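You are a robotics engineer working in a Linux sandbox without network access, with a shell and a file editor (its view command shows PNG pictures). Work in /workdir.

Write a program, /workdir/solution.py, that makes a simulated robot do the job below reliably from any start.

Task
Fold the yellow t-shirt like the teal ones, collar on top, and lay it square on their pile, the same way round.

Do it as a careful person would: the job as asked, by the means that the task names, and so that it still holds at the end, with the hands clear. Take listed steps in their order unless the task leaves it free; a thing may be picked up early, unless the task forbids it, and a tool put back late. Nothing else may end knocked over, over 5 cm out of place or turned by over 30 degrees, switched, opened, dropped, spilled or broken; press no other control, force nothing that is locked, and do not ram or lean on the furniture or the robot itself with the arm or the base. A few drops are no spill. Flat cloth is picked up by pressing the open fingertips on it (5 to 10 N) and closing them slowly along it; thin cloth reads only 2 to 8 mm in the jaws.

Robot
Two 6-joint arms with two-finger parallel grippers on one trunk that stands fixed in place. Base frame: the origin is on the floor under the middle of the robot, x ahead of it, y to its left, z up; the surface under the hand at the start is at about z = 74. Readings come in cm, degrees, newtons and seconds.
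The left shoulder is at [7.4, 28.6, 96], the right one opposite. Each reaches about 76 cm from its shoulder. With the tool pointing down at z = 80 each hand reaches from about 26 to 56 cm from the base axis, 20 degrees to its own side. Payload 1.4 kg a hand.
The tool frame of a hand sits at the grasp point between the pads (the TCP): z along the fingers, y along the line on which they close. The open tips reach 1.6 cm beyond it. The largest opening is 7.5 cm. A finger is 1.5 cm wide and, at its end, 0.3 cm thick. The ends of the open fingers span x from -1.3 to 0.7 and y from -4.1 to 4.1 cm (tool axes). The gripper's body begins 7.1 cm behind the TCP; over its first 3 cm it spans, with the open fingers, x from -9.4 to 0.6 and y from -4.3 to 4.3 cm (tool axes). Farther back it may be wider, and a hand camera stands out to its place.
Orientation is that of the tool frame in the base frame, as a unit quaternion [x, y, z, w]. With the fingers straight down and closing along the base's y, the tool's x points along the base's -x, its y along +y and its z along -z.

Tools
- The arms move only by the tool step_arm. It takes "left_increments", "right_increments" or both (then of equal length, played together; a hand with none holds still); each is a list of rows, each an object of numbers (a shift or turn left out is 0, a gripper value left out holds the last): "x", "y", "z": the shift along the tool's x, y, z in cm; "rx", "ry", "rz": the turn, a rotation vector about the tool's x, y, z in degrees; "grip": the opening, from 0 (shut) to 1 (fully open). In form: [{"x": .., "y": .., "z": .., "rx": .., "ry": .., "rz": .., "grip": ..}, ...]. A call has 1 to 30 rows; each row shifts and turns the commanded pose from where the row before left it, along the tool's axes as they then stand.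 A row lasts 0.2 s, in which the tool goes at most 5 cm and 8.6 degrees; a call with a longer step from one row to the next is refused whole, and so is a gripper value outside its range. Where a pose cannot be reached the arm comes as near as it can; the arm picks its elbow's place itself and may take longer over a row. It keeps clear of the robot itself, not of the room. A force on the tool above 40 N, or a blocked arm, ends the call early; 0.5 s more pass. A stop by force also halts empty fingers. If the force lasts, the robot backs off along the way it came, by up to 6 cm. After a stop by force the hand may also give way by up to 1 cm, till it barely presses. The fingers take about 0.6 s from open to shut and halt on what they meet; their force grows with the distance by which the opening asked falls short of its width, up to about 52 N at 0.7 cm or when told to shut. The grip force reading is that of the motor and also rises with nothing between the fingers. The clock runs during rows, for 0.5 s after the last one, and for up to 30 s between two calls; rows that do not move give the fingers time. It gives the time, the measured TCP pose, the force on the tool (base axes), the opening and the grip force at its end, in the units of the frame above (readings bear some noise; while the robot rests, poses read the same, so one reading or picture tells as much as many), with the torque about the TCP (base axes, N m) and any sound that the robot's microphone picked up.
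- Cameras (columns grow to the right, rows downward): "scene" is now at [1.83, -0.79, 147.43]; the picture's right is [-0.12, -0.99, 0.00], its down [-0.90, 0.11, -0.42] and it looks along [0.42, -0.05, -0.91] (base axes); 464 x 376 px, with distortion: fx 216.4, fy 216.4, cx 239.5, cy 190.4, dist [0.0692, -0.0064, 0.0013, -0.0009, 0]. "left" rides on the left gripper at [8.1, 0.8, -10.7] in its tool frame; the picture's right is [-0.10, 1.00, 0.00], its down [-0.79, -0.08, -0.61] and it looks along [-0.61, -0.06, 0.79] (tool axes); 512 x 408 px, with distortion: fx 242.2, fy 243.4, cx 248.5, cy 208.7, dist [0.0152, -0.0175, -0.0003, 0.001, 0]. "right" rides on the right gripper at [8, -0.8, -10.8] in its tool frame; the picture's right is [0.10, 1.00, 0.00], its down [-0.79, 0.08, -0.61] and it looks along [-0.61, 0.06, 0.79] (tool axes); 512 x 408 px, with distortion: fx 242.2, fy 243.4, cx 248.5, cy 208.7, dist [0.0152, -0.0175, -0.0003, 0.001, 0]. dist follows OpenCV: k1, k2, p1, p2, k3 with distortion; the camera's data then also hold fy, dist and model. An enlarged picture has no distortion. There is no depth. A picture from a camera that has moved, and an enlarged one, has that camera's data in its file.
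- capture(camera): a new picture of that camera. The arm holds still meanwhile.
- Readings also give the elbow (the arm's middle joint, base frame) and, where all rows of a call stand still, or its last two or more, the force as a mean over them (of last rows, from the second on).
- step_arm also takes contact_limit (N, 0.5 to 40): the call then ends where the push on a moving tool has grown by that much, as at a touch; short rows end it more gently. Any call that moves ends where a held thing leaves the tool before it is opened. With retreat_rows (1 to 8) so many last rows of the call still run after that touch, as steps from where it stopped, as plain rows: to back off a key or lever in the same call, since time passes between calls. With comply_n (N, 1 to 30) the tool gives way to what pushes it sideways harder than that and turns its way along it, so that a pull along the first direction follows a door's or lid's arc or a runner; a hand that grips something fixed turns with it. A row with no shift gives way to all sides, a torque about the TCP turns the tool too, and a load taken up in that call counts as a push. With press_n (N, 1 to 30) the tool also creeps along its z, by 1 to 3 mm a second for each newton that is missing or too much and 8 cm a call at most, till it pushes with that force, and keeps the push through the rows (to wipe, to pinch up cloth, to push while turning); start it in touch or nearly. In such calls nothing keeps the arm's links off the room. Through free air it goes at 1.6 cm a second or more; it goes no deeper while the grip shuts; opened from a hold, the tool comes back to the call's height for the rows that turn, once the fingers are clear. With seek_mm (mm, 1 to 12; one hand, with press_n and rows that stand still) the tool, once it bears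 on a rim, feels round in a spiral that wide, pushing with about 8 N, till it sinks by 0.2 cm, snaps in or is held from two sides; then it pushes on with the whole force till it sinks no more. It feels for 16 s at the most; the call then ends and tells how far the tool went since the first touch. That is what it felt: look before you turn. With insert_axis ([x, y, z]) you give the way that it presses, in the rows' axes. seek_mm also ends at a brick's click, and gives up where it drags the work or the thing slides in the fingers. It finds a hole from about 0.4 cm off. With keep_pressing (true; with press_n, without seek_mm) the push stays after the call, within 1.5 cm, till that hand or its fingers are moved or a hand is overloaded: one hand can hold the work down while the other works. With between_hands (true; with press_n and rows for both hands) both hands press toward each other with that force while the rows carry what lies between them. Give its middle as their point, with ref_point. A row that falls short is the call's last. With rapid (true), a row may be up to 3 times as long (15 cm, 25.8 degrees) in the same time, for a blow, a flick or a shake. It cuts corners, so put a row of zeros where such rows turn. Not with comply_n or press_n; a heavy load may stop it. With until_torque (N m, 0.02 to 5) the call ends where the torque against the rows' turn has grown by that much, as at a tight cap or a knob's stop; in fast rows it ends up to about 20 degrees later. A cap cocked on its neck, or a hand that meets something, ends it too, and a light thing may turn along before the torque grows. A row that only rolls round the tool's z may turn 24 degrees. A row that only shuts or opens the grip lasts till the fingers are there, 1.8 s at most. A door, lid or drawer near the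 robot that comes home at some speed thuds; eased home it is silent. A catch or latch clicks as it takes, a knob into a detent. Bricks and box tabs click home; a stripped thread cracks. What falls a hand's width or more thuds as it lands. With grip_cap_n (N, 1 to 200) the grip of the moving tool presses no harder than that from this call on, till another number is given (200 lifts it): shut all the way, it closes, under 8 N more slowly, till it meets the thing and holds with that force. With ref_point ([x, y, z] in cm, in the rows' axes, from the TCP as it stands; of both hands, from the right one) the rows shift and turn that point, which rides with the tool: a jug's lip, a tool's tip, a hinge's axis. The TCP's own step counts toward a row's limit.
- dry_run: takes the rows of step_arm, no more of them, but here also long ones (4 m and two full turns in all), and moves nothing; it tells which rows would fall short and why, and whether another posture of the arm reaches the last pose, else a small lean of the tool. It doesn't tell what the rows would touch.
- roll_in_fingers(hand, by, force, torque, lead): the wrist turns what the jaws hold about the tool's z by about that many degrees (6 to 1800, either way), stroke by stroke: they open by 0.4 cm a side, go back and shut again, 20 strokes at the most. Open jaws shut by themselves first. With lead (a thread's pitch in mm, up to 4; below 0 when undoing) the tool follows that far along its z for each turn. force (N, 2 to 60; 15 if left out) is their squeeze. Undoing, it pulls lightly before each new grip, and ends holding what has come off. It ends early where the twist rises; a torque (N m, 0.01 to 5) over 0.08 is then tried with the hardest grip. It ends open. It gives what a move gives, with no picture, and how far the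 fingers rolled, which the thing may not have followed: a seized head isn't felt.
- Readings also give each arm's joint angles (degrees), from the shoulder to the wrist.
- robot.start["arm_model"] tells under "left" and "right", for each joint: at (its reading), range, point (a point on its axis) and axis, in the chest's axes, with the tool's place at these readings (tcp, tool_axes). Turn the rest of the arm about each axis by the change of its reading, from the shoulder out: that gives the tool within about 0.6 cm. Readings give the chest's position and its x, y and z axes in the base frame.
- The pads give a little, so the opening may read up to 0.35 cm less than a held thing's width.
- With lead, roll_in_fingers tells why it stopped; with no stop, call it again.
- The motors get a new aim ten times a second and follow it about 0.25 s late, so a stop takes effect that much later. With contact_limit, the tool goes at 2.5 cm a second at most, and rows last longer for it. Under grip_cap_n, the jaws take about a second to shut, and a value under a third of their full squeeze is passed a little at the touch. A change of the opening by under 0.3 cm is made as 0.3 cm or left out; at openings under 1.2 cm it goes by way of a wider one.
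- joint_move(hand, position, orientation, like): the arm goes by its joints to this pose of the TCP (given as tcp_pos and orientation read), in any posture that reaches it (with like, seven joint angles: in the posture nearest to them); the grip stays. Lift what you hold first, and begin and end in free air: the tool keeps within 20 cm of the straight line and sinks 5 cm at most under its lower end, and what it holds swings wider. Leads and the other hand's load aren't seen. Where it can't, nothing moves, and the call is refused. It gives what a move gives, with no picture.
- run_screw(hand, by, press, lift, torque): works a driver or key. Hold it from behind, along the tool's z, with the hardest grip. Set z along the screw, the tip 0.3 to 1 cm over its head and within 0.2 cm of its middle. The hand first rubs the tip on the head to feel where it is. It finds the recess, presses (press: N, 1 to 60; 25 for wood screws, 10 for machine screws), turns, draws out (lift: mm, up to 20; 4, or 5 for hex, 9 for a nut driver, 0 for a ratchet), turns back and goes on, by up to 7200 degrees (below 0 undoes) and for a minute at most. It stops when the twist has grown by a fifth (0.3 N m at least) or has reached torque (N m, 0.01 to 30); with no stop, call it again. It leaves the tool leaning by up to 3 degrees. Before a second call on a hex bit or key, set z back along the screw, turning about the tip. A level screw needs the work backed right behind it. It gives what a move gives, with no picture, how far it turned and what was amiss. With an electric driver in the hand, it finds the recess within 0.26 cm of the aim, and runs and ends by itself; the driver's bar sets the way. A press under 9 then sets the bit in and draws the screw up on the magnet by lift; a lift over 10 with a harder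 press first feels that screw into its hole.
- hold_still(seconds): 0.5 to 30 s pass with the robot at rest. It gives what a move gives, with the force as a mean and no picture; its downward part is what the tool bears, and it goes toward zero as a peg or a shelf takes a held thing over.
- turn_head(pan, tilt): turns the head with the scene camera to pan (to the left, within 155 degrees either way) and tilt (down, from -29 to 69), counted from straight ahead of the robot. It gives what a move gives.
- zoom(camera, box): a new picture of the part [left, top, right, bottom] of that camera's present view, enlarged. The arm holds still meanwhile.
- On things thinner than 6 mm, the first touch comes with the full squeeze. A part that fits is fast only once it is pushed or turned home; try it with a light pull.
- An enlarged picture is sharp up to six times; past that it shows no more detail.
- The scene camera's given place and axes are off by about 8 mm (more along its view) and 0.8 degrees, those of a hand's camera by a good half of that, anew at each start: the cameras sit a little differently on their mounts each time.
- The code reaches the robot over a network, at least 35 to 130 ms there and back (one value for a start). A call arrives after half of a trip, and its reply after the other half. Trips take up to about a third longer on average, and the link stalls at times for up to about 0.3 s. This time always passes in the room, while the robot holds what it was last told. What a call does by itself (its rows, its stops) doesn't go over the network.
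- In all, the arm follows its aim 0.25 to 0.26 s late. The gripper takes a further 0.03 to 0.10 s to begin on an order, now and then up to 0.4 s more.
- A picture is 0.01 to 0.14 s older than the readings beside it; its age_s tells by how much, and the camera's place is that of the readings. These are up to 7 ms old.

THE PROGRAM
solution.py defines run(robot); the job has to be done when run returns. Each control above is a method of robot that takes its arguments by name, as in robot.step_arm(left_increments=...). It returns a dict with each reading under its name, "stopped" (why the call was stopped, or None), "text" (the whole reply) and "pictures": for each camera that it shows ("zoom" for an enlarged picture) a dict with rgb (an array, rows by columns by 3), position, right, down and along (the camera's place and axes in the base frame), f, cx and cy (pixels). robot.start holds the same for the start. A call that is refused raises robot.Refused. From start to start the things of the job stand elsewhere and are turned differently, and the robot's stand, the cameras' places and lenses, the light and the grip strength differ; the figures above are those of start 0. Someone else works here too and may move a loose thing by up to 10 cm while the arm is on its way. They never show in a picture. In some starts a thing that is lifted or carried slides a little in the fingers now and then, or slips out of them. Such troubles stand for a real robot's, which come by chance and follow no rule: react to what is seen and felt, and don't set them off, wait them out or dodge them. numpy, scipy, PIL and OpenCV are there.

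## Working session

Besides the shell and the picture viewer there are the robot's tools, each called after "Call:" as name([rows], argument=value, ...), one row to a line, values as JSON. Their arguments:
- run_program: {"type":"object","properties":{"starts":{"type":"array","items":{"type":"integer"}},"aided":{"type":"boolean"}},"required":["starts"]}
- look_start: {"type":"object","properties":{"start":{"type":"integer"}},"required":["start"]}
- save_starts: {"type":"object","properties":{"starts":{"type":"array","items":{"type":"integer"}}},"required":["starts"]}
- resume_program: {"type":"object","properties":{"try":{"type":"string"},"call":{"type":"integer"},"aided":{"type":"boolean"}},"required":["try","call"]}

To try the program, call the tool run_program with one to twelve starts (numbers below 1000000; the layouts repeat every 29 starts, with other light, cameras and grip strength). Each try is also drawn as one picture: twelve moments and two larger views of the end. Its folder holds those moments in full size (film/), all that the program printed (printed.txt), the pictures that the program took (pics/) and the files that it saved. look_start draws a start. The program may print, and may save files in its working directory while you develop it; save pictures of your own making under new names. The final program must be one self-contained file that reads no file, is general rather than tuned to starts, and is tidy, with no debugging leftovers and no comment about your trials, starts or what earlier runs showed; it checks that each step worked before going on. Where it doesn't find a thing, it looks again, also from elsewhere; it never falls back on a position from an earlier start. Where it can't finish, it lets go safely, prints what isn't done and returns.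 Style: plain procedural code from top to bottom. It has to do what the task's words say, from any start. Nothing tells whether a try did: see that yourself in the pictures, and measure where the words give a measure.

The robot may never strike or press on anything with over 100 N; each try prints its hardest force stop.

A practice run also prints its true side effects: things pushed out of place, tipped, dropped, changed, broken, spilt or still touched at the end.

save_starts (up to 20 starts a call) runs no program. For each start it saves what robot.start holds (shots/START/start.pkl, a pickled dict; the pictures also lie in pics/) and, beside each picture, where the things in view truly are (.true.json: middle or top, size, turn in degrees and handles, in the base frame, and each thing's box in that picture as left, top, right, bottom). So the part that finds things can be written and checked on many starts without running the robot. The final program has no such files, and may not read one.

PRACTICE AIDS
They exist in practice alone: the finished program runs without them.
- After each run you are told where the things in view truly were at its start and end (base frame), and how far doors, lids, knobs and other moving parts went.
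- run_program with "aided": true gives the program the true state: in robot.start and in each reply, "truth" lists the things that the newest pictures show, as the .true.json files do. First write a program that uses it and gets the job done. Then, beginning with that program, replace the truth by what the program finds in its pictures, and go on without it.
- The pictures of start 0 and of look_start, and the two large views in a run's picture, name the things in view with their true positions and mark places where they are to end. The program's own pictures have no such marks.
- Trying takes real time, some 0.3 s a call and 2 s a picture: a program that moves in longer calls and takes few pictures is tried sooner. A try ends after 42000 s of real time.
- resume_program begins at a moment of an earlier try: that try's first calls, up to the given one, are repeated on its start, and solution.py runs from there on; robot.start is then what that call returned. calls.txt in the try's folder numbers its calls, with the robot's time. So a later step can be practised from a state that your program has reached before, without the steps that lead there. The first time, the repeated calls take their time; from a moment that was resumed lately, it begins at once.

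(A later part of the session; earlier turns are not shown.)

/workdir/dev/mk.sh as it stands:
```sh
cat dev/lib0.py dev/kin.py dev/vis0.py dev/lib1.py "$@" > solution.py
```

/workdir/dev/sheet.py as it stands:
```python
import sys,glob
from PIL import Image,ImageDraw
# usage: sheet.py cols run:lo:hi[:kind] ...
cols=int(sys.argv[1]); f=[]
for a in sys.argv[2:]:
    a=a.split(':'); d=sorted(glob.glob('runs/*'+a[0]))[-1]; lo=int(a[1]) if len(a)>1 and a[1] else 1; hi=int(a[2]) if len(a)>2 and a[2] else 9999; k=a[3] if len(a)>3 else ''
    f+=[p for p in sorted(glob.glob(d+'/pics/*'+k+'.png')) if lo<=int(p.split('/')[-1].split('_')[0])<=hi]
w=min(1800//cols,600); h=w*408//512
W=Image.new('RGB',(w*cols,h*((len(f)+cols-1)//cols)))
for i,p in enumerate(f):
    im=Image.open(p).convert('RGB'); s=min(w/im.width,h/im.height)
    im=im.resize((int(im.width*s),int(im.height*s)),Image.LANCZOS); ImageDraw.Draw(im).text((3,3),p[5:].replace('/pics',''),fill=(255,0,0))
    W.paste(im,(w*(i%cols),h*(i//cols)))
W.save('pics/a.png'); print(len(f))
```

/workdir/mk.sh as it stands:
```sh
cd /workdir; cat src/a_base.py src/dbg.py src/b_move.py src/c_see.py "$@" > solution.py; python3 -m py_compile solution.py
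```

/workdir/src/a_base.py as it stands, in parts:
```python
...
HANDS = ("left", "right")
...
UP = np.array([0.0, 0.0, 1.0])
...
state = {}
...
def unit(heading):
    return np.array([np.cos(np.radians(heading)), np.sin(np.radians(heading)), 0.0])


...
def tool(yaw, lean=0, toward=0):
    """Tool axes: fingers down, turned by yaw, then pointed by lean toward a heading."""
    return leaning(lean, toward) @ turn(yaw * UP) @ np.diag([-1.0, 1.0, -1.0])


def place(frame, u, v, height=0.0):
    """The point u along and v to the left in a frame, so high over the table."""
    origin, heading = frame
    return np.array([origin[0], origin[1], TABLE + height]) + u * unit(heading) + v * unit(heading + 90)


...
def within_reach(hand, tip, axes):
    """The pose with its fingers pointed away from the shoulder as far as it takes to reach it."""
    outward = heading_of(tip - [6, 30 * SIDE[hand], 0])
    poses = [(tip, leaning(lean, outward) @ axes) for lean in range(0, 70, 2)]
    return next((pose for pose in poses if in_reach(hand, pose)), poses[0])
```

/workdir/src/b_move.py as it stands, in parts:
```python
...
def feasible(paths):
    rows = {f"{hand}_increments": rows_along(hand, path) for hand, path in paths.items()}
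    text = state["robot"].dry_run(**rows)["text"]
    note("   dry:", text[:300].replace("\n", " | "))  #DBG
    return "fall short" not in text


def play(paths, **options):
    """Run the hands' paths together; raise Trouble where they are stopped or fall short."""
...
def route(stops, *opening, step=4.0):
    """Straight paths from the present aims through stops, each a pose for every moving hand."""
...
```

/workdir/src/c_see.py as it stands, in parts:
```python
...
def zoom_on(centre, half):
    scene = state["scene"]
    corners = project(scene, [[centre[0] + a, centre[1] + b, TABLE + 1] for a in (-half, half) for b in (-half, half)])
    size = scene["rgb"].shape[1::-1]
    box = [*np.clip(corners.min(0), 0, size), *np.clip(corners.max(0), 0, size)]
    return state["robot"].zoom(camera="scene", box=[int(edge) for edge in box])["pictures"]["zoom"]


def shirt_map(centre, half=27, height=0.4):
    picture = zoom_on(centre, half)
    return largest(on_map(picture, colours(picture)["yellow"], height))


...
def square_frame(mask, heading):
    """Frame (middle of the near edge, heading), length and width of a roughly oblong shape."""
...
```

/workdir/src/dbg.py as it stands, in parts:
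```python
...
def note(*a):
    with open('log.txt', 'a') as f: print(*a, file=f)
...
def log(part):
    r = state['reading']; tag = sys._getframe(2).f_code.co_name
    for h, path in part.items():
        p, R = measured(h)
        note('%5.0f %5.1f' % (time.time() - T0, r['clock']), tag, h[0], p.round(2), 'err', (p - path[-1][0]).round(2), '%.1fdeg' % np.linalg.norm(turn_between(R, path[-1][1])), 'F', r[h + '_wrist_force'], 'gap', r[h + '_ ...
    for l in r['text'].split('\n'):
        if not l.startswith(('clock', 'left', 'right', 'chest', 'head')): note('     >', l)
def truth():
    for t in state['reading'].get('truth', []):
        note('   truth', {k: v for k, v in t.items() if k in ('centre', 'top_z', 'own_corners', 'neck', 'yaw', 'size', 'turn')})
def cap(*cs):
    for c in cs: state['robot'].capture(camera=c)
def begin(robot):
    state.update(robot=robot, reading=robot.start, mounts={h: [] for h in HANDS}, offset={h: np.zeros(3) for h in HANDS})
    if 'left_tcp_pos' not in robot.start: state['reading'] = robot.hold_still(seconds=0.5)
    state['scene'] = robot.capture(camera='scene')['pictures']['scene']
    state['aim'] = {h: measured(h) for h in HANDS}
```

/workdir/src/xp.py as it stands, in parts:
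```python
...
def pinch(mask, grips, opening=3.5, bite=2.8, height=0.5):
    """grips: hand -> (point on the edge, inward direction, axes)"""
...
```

```bash
cd /workdir; python3 dev/sheet.py 5 011_start12; cat runs/011_start12/log.txt | grep -v "'size'" | cut -c1-220; grep -v dry runs/011_start12/calls.txt | tail -32 | tr '\n' ';'
```

```text
17
plate -30 -20 22.6875 ow 2 (row 2: the arm would meet the robot's body; short by 0.5 cm and 0.0 degrees; no clear posture 
plate -30 0 19.875 ow 2 (row 2: the arm would meet the robot's body; short by 0.6 cm and 0.0 degrees; no clear posture 
plate -30 20 17.625 ow 2 (row 2: the arm would meet the robot's body; short by 0.8 cm and 0.0 degrees; no clear posture 
plate -30 35 30 ow 1 (row 1: joint 4 at its end (1 is at the shoulder); short by 1.4 cm and 24.0 degrees; another po
plate -30 50 30 ow 1, 2 (row 1: joint 4 at its end (1 is at the shoulder); short by 2.7 cm and 49.0 degrees; another
plate -40 -20 22.6875 ow 2 (row 2: the arm would meet the robot's body; short by 0.7 cm and 0.0 degrees; no clear posture 
plate -40 0 19.875 ow 2 (row 2: the arm would meet the robot's body; short by 0.6 cm and 0.0 degrees; no clear posture 
plate -40 20 17.625 ow 2 (row 2: the arm would meet the robot's body; short by 0.8 cm and 0.0 degrees; no clear posture 
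plate -40 35 30 ow 1, 2 (row 1: joint 4 at its end (1 is at the shoulder); short by 3.0 cm and 24.0 degrees; another
plate -40 50 30 ow 1, 2 (row 1: joint 4 at its end (1 is at the shoulder); short by 5.6 cm and 47.0 degrees; no clea
plate -48 -20 12.5625 ow 1, 2 (row 1: joint 4 at its end (1 is at the shoulder); short by 5.6 cm and 47.0 degrees; no clea
plate -48 0 12.5625 ow 1, 2 (row 1: joint 4 at its end (1 is at the shoulder); short by 5.6 cm and 47.0 degrees; no clea
plate -48 20 12.5625 ow 1, 2 (row 1: joint 4 at its end (1 is at the shoulder); short by 5.6 cm and 47.0 degrees; no clea
plate -48 35 30 ow 1, 2 (row 1: joint 4 at its end (1 is at the shoulder); short by 5.5 cm and 27.0 degrees; another
plate -48 50 30 ow 1, 2 (row 1: joint 4 at its end (1 is at the shoulder); short by 9.0 cm and 47.0 degrees; no clea
  218  79.9 carry l [39.85 29.81 83.95] err [-0.15 -0.19 -0.05] 0.5deg F [0.8, -0.1, -0.8] gap 2.04 0.1 
  227  82.9 pinch r [36.33 -0.28 78.49] err [ 0.13  0.17 -0.01] 0.5deg F [-2.6, -1.6, 0.1] gap 3.98 0.1 
   locate right [ 0.69 -1.2  -0.68 -4.06 -0.09 -3.67] share 0.96 247 [-0.11 -0.11 -0.08]
  246  84.4 pinch r [35.75  0.77 74.79] err [0.24 0.01 0.49] 0.3deg F [-0.5, 1.6, 7.2] gap 3.96 0.1 
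  276  85.6 pinch r [35.74  0.77 74.76] err [0.22 0.01 0.46] 0.3deg F [-1.5, -0.9, 7.3] gap 3.96 0.0 
  342  87.8 pinch r [37.03  0.47 74.58] err [-0.48 -0.38  0.34] 1.7deg F [-1.9, -1.1, 7.4] gap 0.4 53.2 
  396  90.8 carry r [44.38  1.27 98.13] err [-0.13  0.09  0.08] 0.8deg F [2.6, 3.1, 0.3] gap 0.4 52.7 
   truth {'centre': [44.4, 0.9, 89.6], 'top_z': 100.1, 'own_corners': [[47.6, -3.9, 80.6], [46.7, 6.1, 82.5], [45.3, -2.8, 84.5], [46.8, 3.6, 85.1]], 'neck': [46.5, 1.4, 79.8]}
  475  96.2 carry r [ 48.35 -46.65  99.19] err [ 0.18 -0.06  0.19] 0.6deg F [1.5, -0.9, 0.3] gap 0.38 53.1 
   truth {'centre': [48.8, -46.1, 90.6], 'top_z': 100.9, 'own_corners': [[46.4, -39.8, 82.2], [46.6, -50.2, 82.2], [49.0, -41.5, 85.5], [46.8, -47.0, 85.1]], 'neck': [48.2, -44.4, 81.4]}
  521  99.3 carry r [ 33.46 -47.48  85.18] err [0.26 0.15 0.18] 0.3deg F [0.8, -0.5, 0.4] gap 0.38 53.3 
   truth {'centre': [40.2, -46.3, 80.5], 'top_z': 88.0, 'own_corners': [[40.1, -40.4, 75.0], [42.5, -49.8, 76.6], [43.4, -42.7, 75.1], [42.6, -47.4, 76.7]], 'neck': [44.0, -46.3, 74.2]}
   dry: every row is in reach
  565 101.7 carry r [ 24.69 -48.07  79.16] err [0.47 0.18 0.16] 1.1deg F [1.5, -0.5, 2.5] gap 0.38 53.0 
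   truth {'centre': [33.6, -46.6, 79.7], 'top_z': 83.3, 'own_corners': [[39.9, -38.9, 77.4], [40.7, -52.3, 78.3], [40.1, -42.7, 78.7], [39.5, -47.8, 78.4]], 'neck': [41.9, -46.2, 77.7]}
  608 104.2 carry r [ 25.15 -48.18  88.96] err [-0.07  0.01 -0.04] 0.4deg F [0.0, -0.7, -1.0] gap 2.96 0.0 
  613 106.7 carry r [ 37.76 -11.98  92.33] err [-0.24  0.02  0.33] 0.5deg F [-1.5, -1.8, 0.3] gap 2.96 0.1 
   truth {'centre': [33.4, -46.6, 79.7], 'top_z': 83.6, 'own_corners': [[39.6, -38.9, 77.2], [40.5, -52.2, 78.2], [39.9, -42.6, 78.6], [39.3, -47.7, 78.3]], 'neck': [41.7, -46.3, 77.6]}
  617 108.9 carry r [ 38.08 -46.91  90.5 ] err [-0.11  0.37  0.5 ] 0.4deg F [-2.6, 1.6, -0.4] gap 2.96 0.1 
68 67.3 s step_arm;69 68.3 s step_arm;70 71.6 s step_arm;71 71.7 s capture;72 71.8 s zoom;148 79.9 s step_arm;149 82.9 s step_arm;150 82.9 s capture;151 84.4 s step_arm;152 85.6 s step_arm;153 85.7 s capture;154 87.8 s step_arm;155 87.9 s capture;156 90.8 s step_arm;157 90.9 s zoom;158 91.0 s capture;159 91.0 s capture;160 96.2 s step_arm;161 96.3 s zoom;162 96.4 s capture;163 99.3 s step_arm;164 99.4 s zoom;165 99.5 s capture;167 101.7 s step_arm;168 101.8 s zoom;169 101.9 s capture;170 104.2 s step_arm;171 104.3 s capture;172 106.7 s step_arm;173 106.7 s zoom;174 108.9 s step_arm;175 109.0 s capture;
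```

View /workdir/pics/a.png

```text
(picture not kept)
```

```bash
cd /workdir; cat > src/x3.py <<'EOF'
def carry():
    mask = shirt_map([44, 0], 18)
    frame, length, width = square_frame(mask, 0); heading=frame[1]
    pile=(np.array([32.2,-47.7]),4.0)
    play(route([{'left':(np.array([42,26,86.]),tool(-90,0,-90))}]))
    inward=unit(heading+90)
    pinch(mask, {'right':(place(frame,9,-width/2,.2),inward,tool(heading,9,heading+90))}, opening=4.6, bite=3.7, height=0.8)
    cap('left')
    p,R=state['aim']['right']
    play(route([{'right':(p+7*UP+inward,R)}],step=2.5)); zoom_on([46,0],18); cap(*HANDS)
    play(route([{'right':within_reach('right',p+22*UP+inward*2-[3,0,0],tool(heading))}],step=2.5))
    zoom_on([50,0],25); cap(*HANDS); truth()
    T=lambda lean: tool(pile[1],lean,pile[1]-90)
    P=lambda v,z,lean: {'right':within_reach('right',place(pile,-1,v,z),T(lean))}
    play(route([P(20,22,0),P(-14,22,15)],step=3))
    zoom_on([40,-60],28); cap('right'); truth()
    paths=route([P(-13,19,15),P(-8,18,20),P(-1,12,30)],step=2)
    play(paths); zoom_on([36,-48],20); cap('right'); truth()
    paths=route([P(3.5,8,40),P(6.5,5.5,45)],step=1.5)
    feasible(paths)
    play(paths); zoom_on([36,-48],20); cap('right'); truth()
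    p,R=state['aim']['right']; d=unit(pile[1]+90)
    play({'right':[(p+a*d+b*UP,R,3.0) for a,b in ((.1,.2),(.2,.4),(1,.4),(2,.4),(3,.4),(4,.5),(6,2),(8,5))]})
    cap('right')
    play(route([{'right':(np.array([34,2,84.]),tool(0,20,60))}],step=4.6))
    zoom_on([33,-48],15); truth()
    play(route([{'right':within_reach('right',place(pile,12,0,16),tool(0))}],step=4.6)); cap('right')
def run(robot):
    begin(robot)
    try: carry()
    except Trouble as e:
        print('trouble', e); zoom_on([40, -25], 35); cap(*HANDS)
EOF
sh mk.sh src/xp.py src/x3.py; cat > v.sh <<'EOF'
cd /workdir; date; d=$(ls -d runs/*$1 | tail -1); python3 dev/sheet.py ${2:-5} ${d#runs/}; grep -v "'size'" $d/log.txt | cut -c1-200
EOF
```

```text
(no output)
```

Call:
resume_program(try="010_start12", call=70, aided=true)

```text
start 12: the program ran to its end; ended at 103 s after 35 calls; force stops 0; side effects: none; picture: runs/012_start12/film.png
truly, at the start (base frame, cm): yellow t-shirt middle [42.2, -2.3, 74.2], its own corners (two of the hem, then the upper outer ends) [[21.5, -17.2, 74.2], [21.8, 13.0, 74.2], [52.5, 20.6, 74.3], [52.0, -25.5, 74.3]], the middle of its top edge [60.2, -2.5, 74.2], 100% lying open; folded teal t-shirt middle [32.2, -47.7, 77.0], turned -86.0 degrees; folded teal t-shirt middle [31.6, -47.3, 75.0], turned -89.0 degrees
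truly, at the end (base frame, cm): yellow t-shirt middle [30.6, -48.0, 79.7], its own corners (two of the hem, then the upper outer ends) [[39.2, -44.6, 78.9], [37.3, -47.0, 78.2], [35.8, -49.0, 79.1], [33.5, -50.3, 80.2]], the middle of its top edge [40.4, -49.3, 78.7], 26% lying open; folded teal t-shirt middle [32.2, -47.6, 77.0], turned -86.0 degrees; folded teal t-shirt middle [31.6, -47.2, 75.0], turned -89.0 degrees
```

```bash
sh /workdir/v.sh _start12
```

```text
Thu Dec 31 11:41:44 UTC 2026
21
   15  74.7 carry l [41.77 25.85 85.86] err [-0.23 -0.15 -0.14] 0.4deg F [-0.7, 0.3, -1.2] gap 2.04 0.1 
   19  76.4 pinch r [44.98 -7.57 78.85] err [ 0.45 -0.05  0.15] 0.2deg F [-2.9, -1.7, 0.7] gap 4.58 0.1 
   locate right [ 1.2  -0.47 -0.29 -0.78  0.98 -4.43] share 0.95 189 [-0.01 -0.12 -0.  ]
   34  77.9 pinch r [43.7  -7.07 74.8 ] err [ 0.38 -0.02  0.3 ] 0.2deg F [0.2, 0.2, 1.1] gap 4.58 0.2 
   57  79.1 pinch r [43.63 -6.83 74.23] err [ 0.3   0.22 -0.27] 0.3deg F [-1.5, -1.8, 7.0] gap 4.58 0.2 
  114  81.2 pinch r [43.34 -4.7  74.41] err [ 0.13 -0.06  0.7 ] 0.9deg F [-0.1, -3.4, 8.1] gap 0.64 28.3 
  149  82.5 carry r [43.29 -3.63 80.65] err [ 0.13  0.03 -0.18] 0.4deg F [2.0, 0.8, -1.4] gap 0.62 26.8 
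  197  84.8 carry r [40.37 -2.33 96.  ] err [0.25 0.32 0.17] 0.2deg F [-3.2, -1.7, -1.9] gap 0.62 26.8 
   truth {'centre': [40.2, -2.6, 86.5], 'top_z': 98.1, 'own_corners': [[48.5, -3.8, 92.0], [45.8, -0.1, 74.2], [45.9, -0.3, 75.2], [42.6, -1.3, 86.9]], 'neck': [49.0, -5.1, 87.1]}
  299  90.0 carry r [ 32.55 -61.65  96.29] err [0.37 0.09 0.29] 0.5deg F [-2.1, 2.0, -1.5] gap 0.62 27.1 
   truth {'centre': [31.7, -57.3, 87.2], 'top_z': 97.8, 'own_corners': [[40.7, -60.7, 91.6], [38.0, -49.2, 79.9], [36.5, -50.6, 79.3], [34.8, -57.9, 86.9]], 'neck': [41.4, -60.9, 86.7]}
  377  92.7 carry r [ 31.41 -48.65  85.98] err [ 0.14  0.11 -0.02] 0.6deg F [2.6, 0.0, -0.9] gap 0.6 27.4 
   truth {'centre': [31.1, -52.2, 81.4], 'top_z': 89.7, 'own_corners': [[39.3, -49.1, 81.2], [37.9, -49.1, 79.5], [36.6, -50.6, 79.2], [33.8, -54.8, 79.9]], 'neck': [40.5, -53.0, 78.5]}
   dry: every row is in reach
  450  95.1 carry r [ 30.87 -41.72  79.84] err [ 0.12 -0.44  0.34] 1.4deg F [-0.7, -2.8, 2.8] gap 0.62 27.6 
   truth {'centre': [30.6, -47.9, 79.8], 'top_z': 84.0, 'own_corners': [[39.1, -45.2, 78.9], [37.4, -47.1, 78.2], [35.8, -49.0, 79.1], [33.5, -50.1, 80.2]], 'neck': [40.3, -49.2, 79.5]}
  510  97.5 carry r [ 30.26 -33.56  84.61] err [ 0.07 -0.25  0.11] 0.1deg F [1.0, 0.0, -1.2] gap 3.02 0.0 
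  519  99.8 carry r [34.24  2.21 84.34] err [0.24 0.21 0.34] 0.1deg F [0.8, 1.2, -1.1] gap 3.02 0.2 
   truth {'centre': [30.6, -48.0, 79.7], 'top_z': 82.9, 'own_corners': [[39.2, -44.6, 78.9], [37.3, -47.0, 78.2], [35.8, -49.0, 79.1], [33.5, -50.3, 80.2]], 'neck': [40.4, -49.3, 78.7]}
  528 102.7 carry r [ 44.45 -46.63  90.34] err [0.28 0.24 0.34] 0.6deg F [-2.5, 1.0, -0.2] gap 3.02 0.1 
```

View /workdir/pics/a.png

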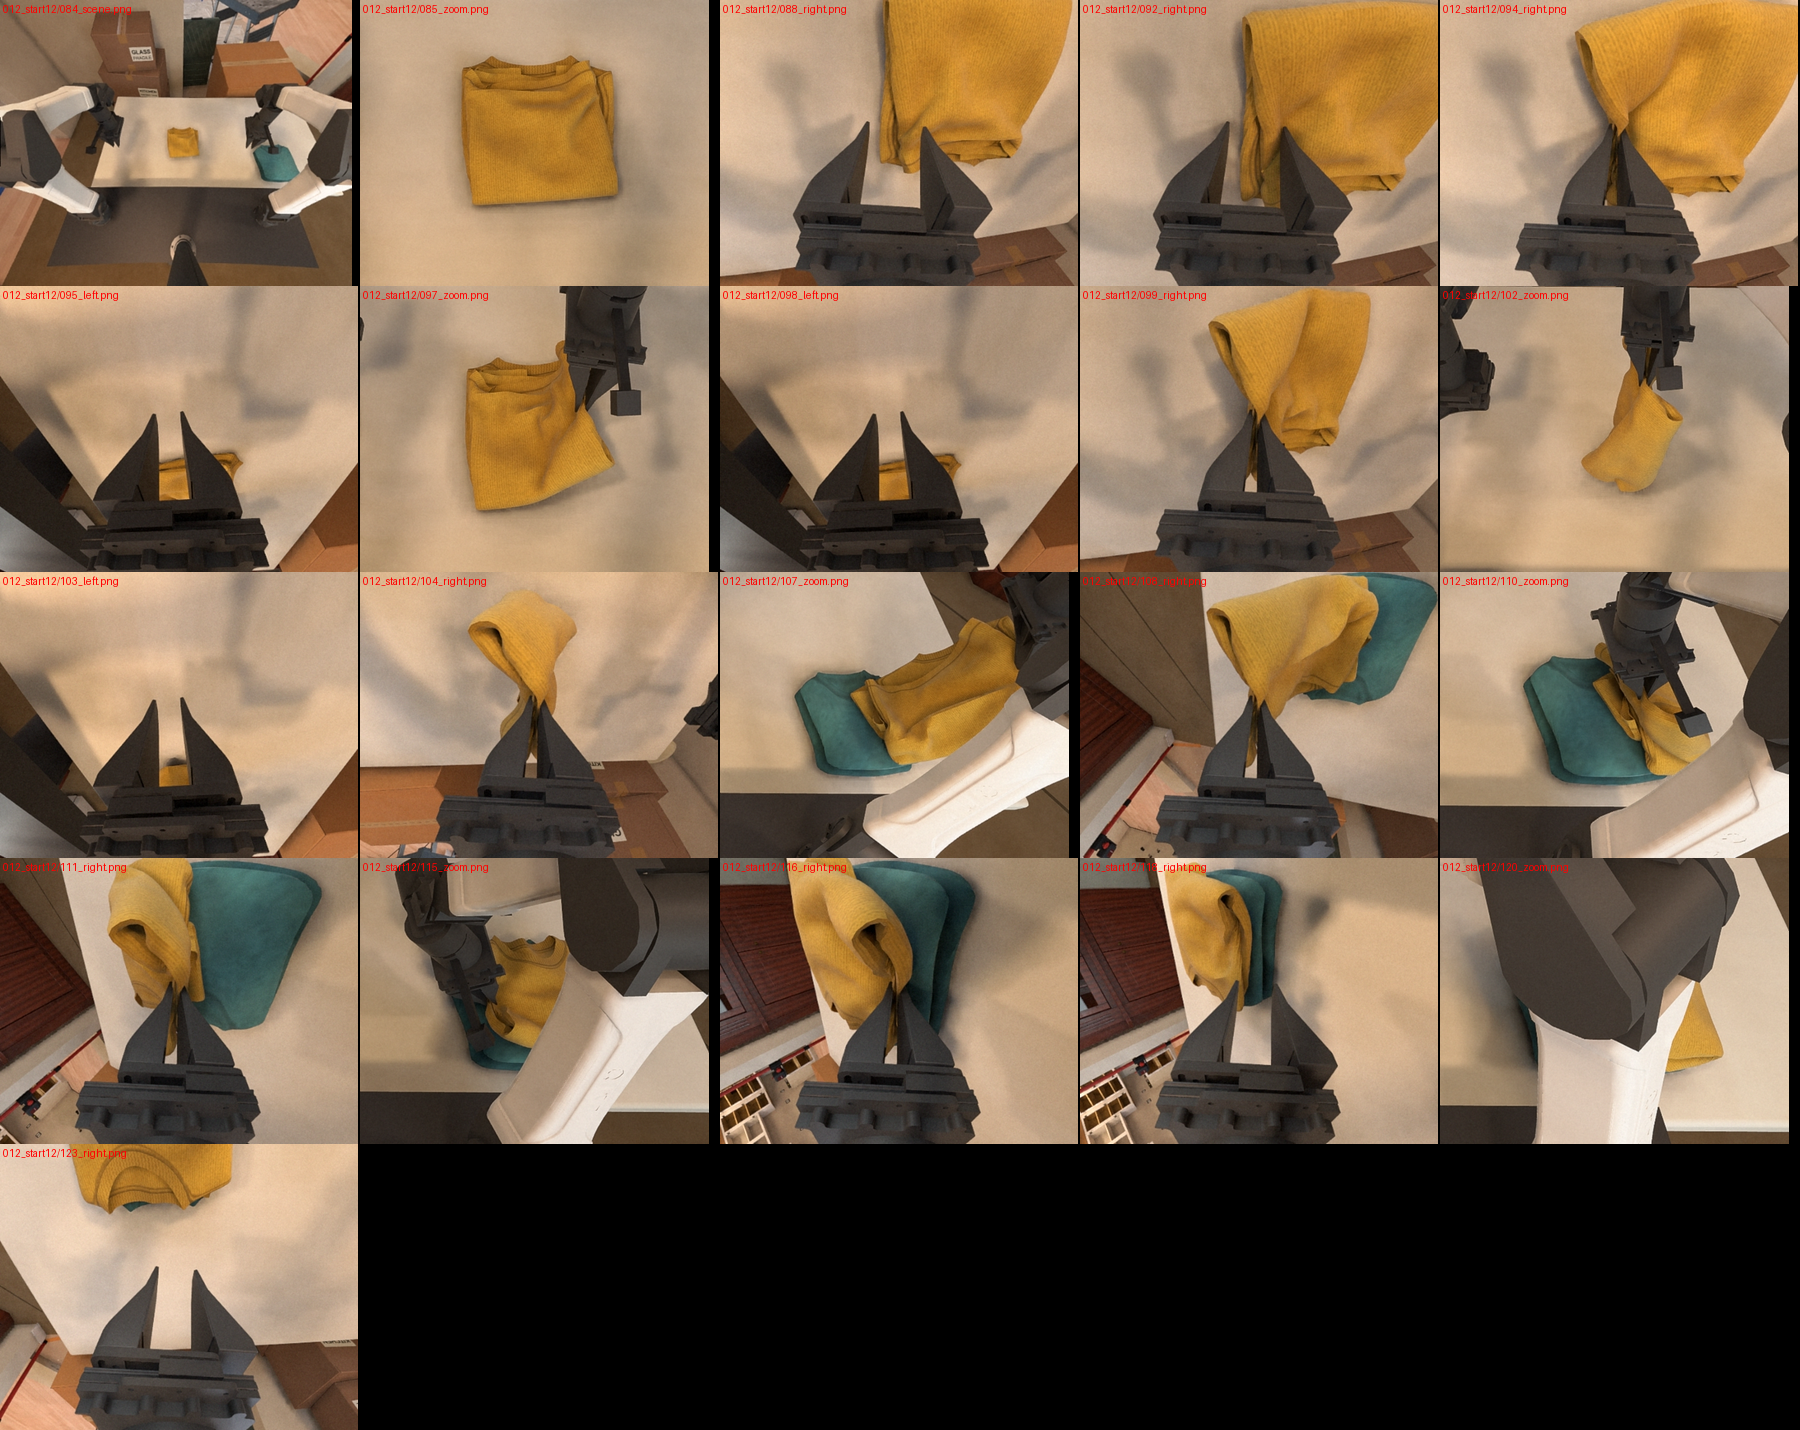

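```bash
cd /workdir; ls runs/012_start12/film; python3 - <<'EOF'
from PIL import Image
import glob
f=sorted(glob.glob('runs/012_start12/film/*.png'))
a=Image.open('runs/012_start12/film.png').crop((380,760,540,880)).resize((640,480),Image.LANCZOS)
W=Image.new('RGB',(1700,900)); W.paste(a,(0,0))
for i,n in enumerate(['107_zoom','115_zoom','108_right','118_right','123_right']):
    W.paste(Image.open(f'runs/012_start12/pics/{n}.png'),[(650,0),(1150,0),(0,490),(520,490),(1040,490)][i])
W.save('pics/a.png')
EOF
```

```text
00_68s.png
01_72s.png
02_72s.png
03_78s.png
04_85s.png
05_85s.png
06_90s.png
07_90s.png
08_95s.png
09_103s.png
10_103s.png
11_103s.png
```

View /workdir/pics/a.png

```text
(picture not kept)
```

```bash
cd /workdir; cat > src/x4.py <<'EOF'
def finalview(pile):
    play(route([{'right':within_reach('right',place(pile,-4,0,21),tool(0))}],7.5,step=4.6)); cap('right')
    play(route([{'right':within_reach('right',np.array([46,0,86.]),tool(0))}],step=4.6))
    zoom_on(pile[0]+[1,-2],15); truth()
def carry():
    mask = shirt_map([44, 0], 18)
    frame, length, width = square_frame(mask, 0); heading=frame[1]
    pile=(np.array([32.2,-47.7]),4.0)
    inward=unit(heading-90)
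    R=within_reach('right',place(frame,9,width/2,4.5),tool(heading,9,heading-90))[1]
    note(R)
    pinch(mask, {'right':(place(frame,9.5,width/2,.2),inward,R)}, opening=4.6, bite=3.7, height=0.8)
    p,R=state['aim']['right']
    r=14
    stops=[{'right':within_reach('right',p+inward*r*(1-np.cos(a))+UP*r*np.sin(a),tool(heading,-9+24*a,heading+90))} for a in np.radians([15,30,45,60,75,90])]
    stops+=[{'right':within_reach('right',p+inward*a+UP*b,tool(heading,c,heading+90))} for a,b,c in ((r+4,r,35),(r+11,11,45),(r+15,9,45))]
    paths=route(stops,step=4); feasible(paths); play(paths)
    zoom_on([44,-18],18); cap('right'); truth()
    P=lambda v,z,lean: {'right':within_reach('right',place(pile,-.5,v,z),tool(pile[1],lean,pile[1]+90))}
    paths=route([P(12,9,45),P(3,8.5,45)],step=2.5); feasible(paths); play(paths)
    zoom_on([36,-40],20); cap('right'); truth()
    paths=route([P(-4,7,45),P(-6,5.5,45)],step=2); feasible(paths); play(paths)
    zoom_on([36,-48],20); cap('right'); truth()
    p,R=state['aim']['right']; d=unit(pile[1]-90)
    play({'right':[(*within_reach('right',p+a*d+b*UP,R),3.0) for a,b in ((.1,.2),(.2,.4),(1,.4),(2,.4),(3,.4),(4,.5),(5.5,2),(6,5),(6,8))]})
    cap('right')
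    finalview(pile)
def run(robot):
    begin(robot)
    try: carry()
    except Trouble as e:
        print('trouble', e); zoom_on([40, -25], 35); cap(*HANDS)
EOF
sh mk.sh src/xp.py src/x4.py
```

```text
(no output)
```

Call:
resume_program(try="010_start12", call=70, aided=true)

```text
start 12: the program ran to its end; ended at 94 s after 27 calls; force stops 0; side effects: none; picture: runs/013_start12/film.png
truly, at the start (base frame, cm): yellow t-shirt middle [42.2, -2.3, 74.2], its own corners (two of the hem, then the upper outer ends) [[21.5, -17.2, 74.2], [21.8, 13.0, 74.2], [52.5, 20.6, 74.3], [52.0, -25.5, 74.3]], the middle of its top edge [60.2, -2.5, 74.2], 100% lying open; folded teal t-shirt middle [32.2, -47.7, 77.0], turned -86.0 degrees; folded teal t-shirt middle [31.6, -47.3, 75.0], turned -89.0 degrees
truly, at the end (base frame, cm): yellow t-shirt middle [31.2, -44.9, 78.6], its own corners (two of the hem, then the upper outer ends) [[40.8, -40.2, 76.9], [39.8, -47.9, 79.1], [33.1, -40.9, 78.4], [34.5, -44.1, 78.8]], the middle of its top edge [40.6, -43.7, 78.4], 28% lying open
```

```bash
sh /workdir/v.sh _start12 4
```

```text
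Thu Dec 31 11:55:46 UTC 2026
14
[[-0.97390458 -0.03656696  0.2239927 ]
 [-0.0222239   0.99755726  0.06622391]
 [-0.22586715  0.05951778 -0.97233825]]
   15  74.3 pinch r [44.11  7.32 78.7 ] err [-0.2  -0.09  0.  ] 0.2deg F [-2.0, -2.8, 0.0] gap 4.58 0.1 
   locate right [ 0.1  -1.18 -0.28  1.91  1.07 -3.25] share 0.90 135 [-0.06 -0.12 -0.04]
   36  75.8 pinch r [44.4   8.58 75.31] err [ 0.19 -0.01  0.58] 0.3deg F [-2.2, -3.7, 6.1] gap 4.58 0.0 
   63  76.9 pinch r [44.41  8.54 75.26] err [ 0.2  -0.05  0.53] 0.3deg F [-1.8, -1.6, 7.9] gap 4.58 0.0 
  107  78.5 pinch r [44.64  7.36 75.13] err [0.3  1.06 0.49] 2.4deg F [0.5, 2.5, 7.8] gap 0.48 33.3 
   dry: every row is in reach
  182  81.5 carry r [ 45.99 -22.7   83.25] err [ 0.21 -0.04 -0.18] 0.6deg F [-2.0, -0.1, 0.2] gap 0.48 32.8 
   truth {'centre': [44.2, -18.6, 78.7], 'top_z': 86.4, 'own_corners': [[52.9, -14.4, 75.5], [53.0, -20.8, 79.1], [45.4, -15.9, 75.1], [46.7, -19.7, 76.8]], 'neck': [53.7, -17.2, 76.7]}
   dry: every row is in reach
  251  84.6 carry r [ 31.57 -44.68  82.56] err [0.08 0.07 0.06] 0.6deg F [-1.4, 2.6, 0.0] gap 0.48 32.3 
   truth {'centre': [30.3, -38.1, 78.8], 'top_z': 86.6, 'own_corners': [[39.3, -33.2, 75.5], [39.0, -40.6, 79.6], [31.8, -35.3, 75.1], [33.4, -38.0, 77.2]], 'neck': [39.7, -36.6, 77.9]}
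   dry: every row is in reach
  298  86.7 carry r [ 32.13 -53.31  79.88] err [0.01 0.41 0.38] 1.1deg F [1.4, -0.2, -0.6] gap 0.48 32.1 
   truth {'centre': [31.2, -45.0, 79.0], 'top_z': 85.3, 'own_corners': [[40.7, -40.3, 77.2], [39.7, -48.2, 79.4], [33.0, -41.0, 78.5], [34.5, -44.3, 78.8]], 'neck': [40.6, -44.0, 78.9]}
  338  89.2 carry r [ 32.64 -59.54  87.39] err [ 0.1   0.17 -0.11] 0.4deg F [0.9, -0.8, -0.3] gap 2.96 0.1 
  343  90.7 finalview r [ 28.33 -47.99  95.21] err [ 0.12 -0.01  0.21] 0.3deg F [1.0, -1.9, -0.2] gap 7.5 0.2 
  353  93.7 finalview r [46.1  -0.33 86.41] err [ 0.1  -0.33  0.41] 0.4deg F [-2.6, -2.5, -0.2] gap 7.5 0.1 
   truth {'centre': [31.2, -44.9, 78.6], 'top_z': 84.3, 'own_corners': [[40.8, -40.2, 76.9], [39.8, -47.9, 79.1], [33.1, -40.9, 78.4], [34.5, -44.1, 78.8]], 'neck': [40.6, -43.7, 78.4]}
```

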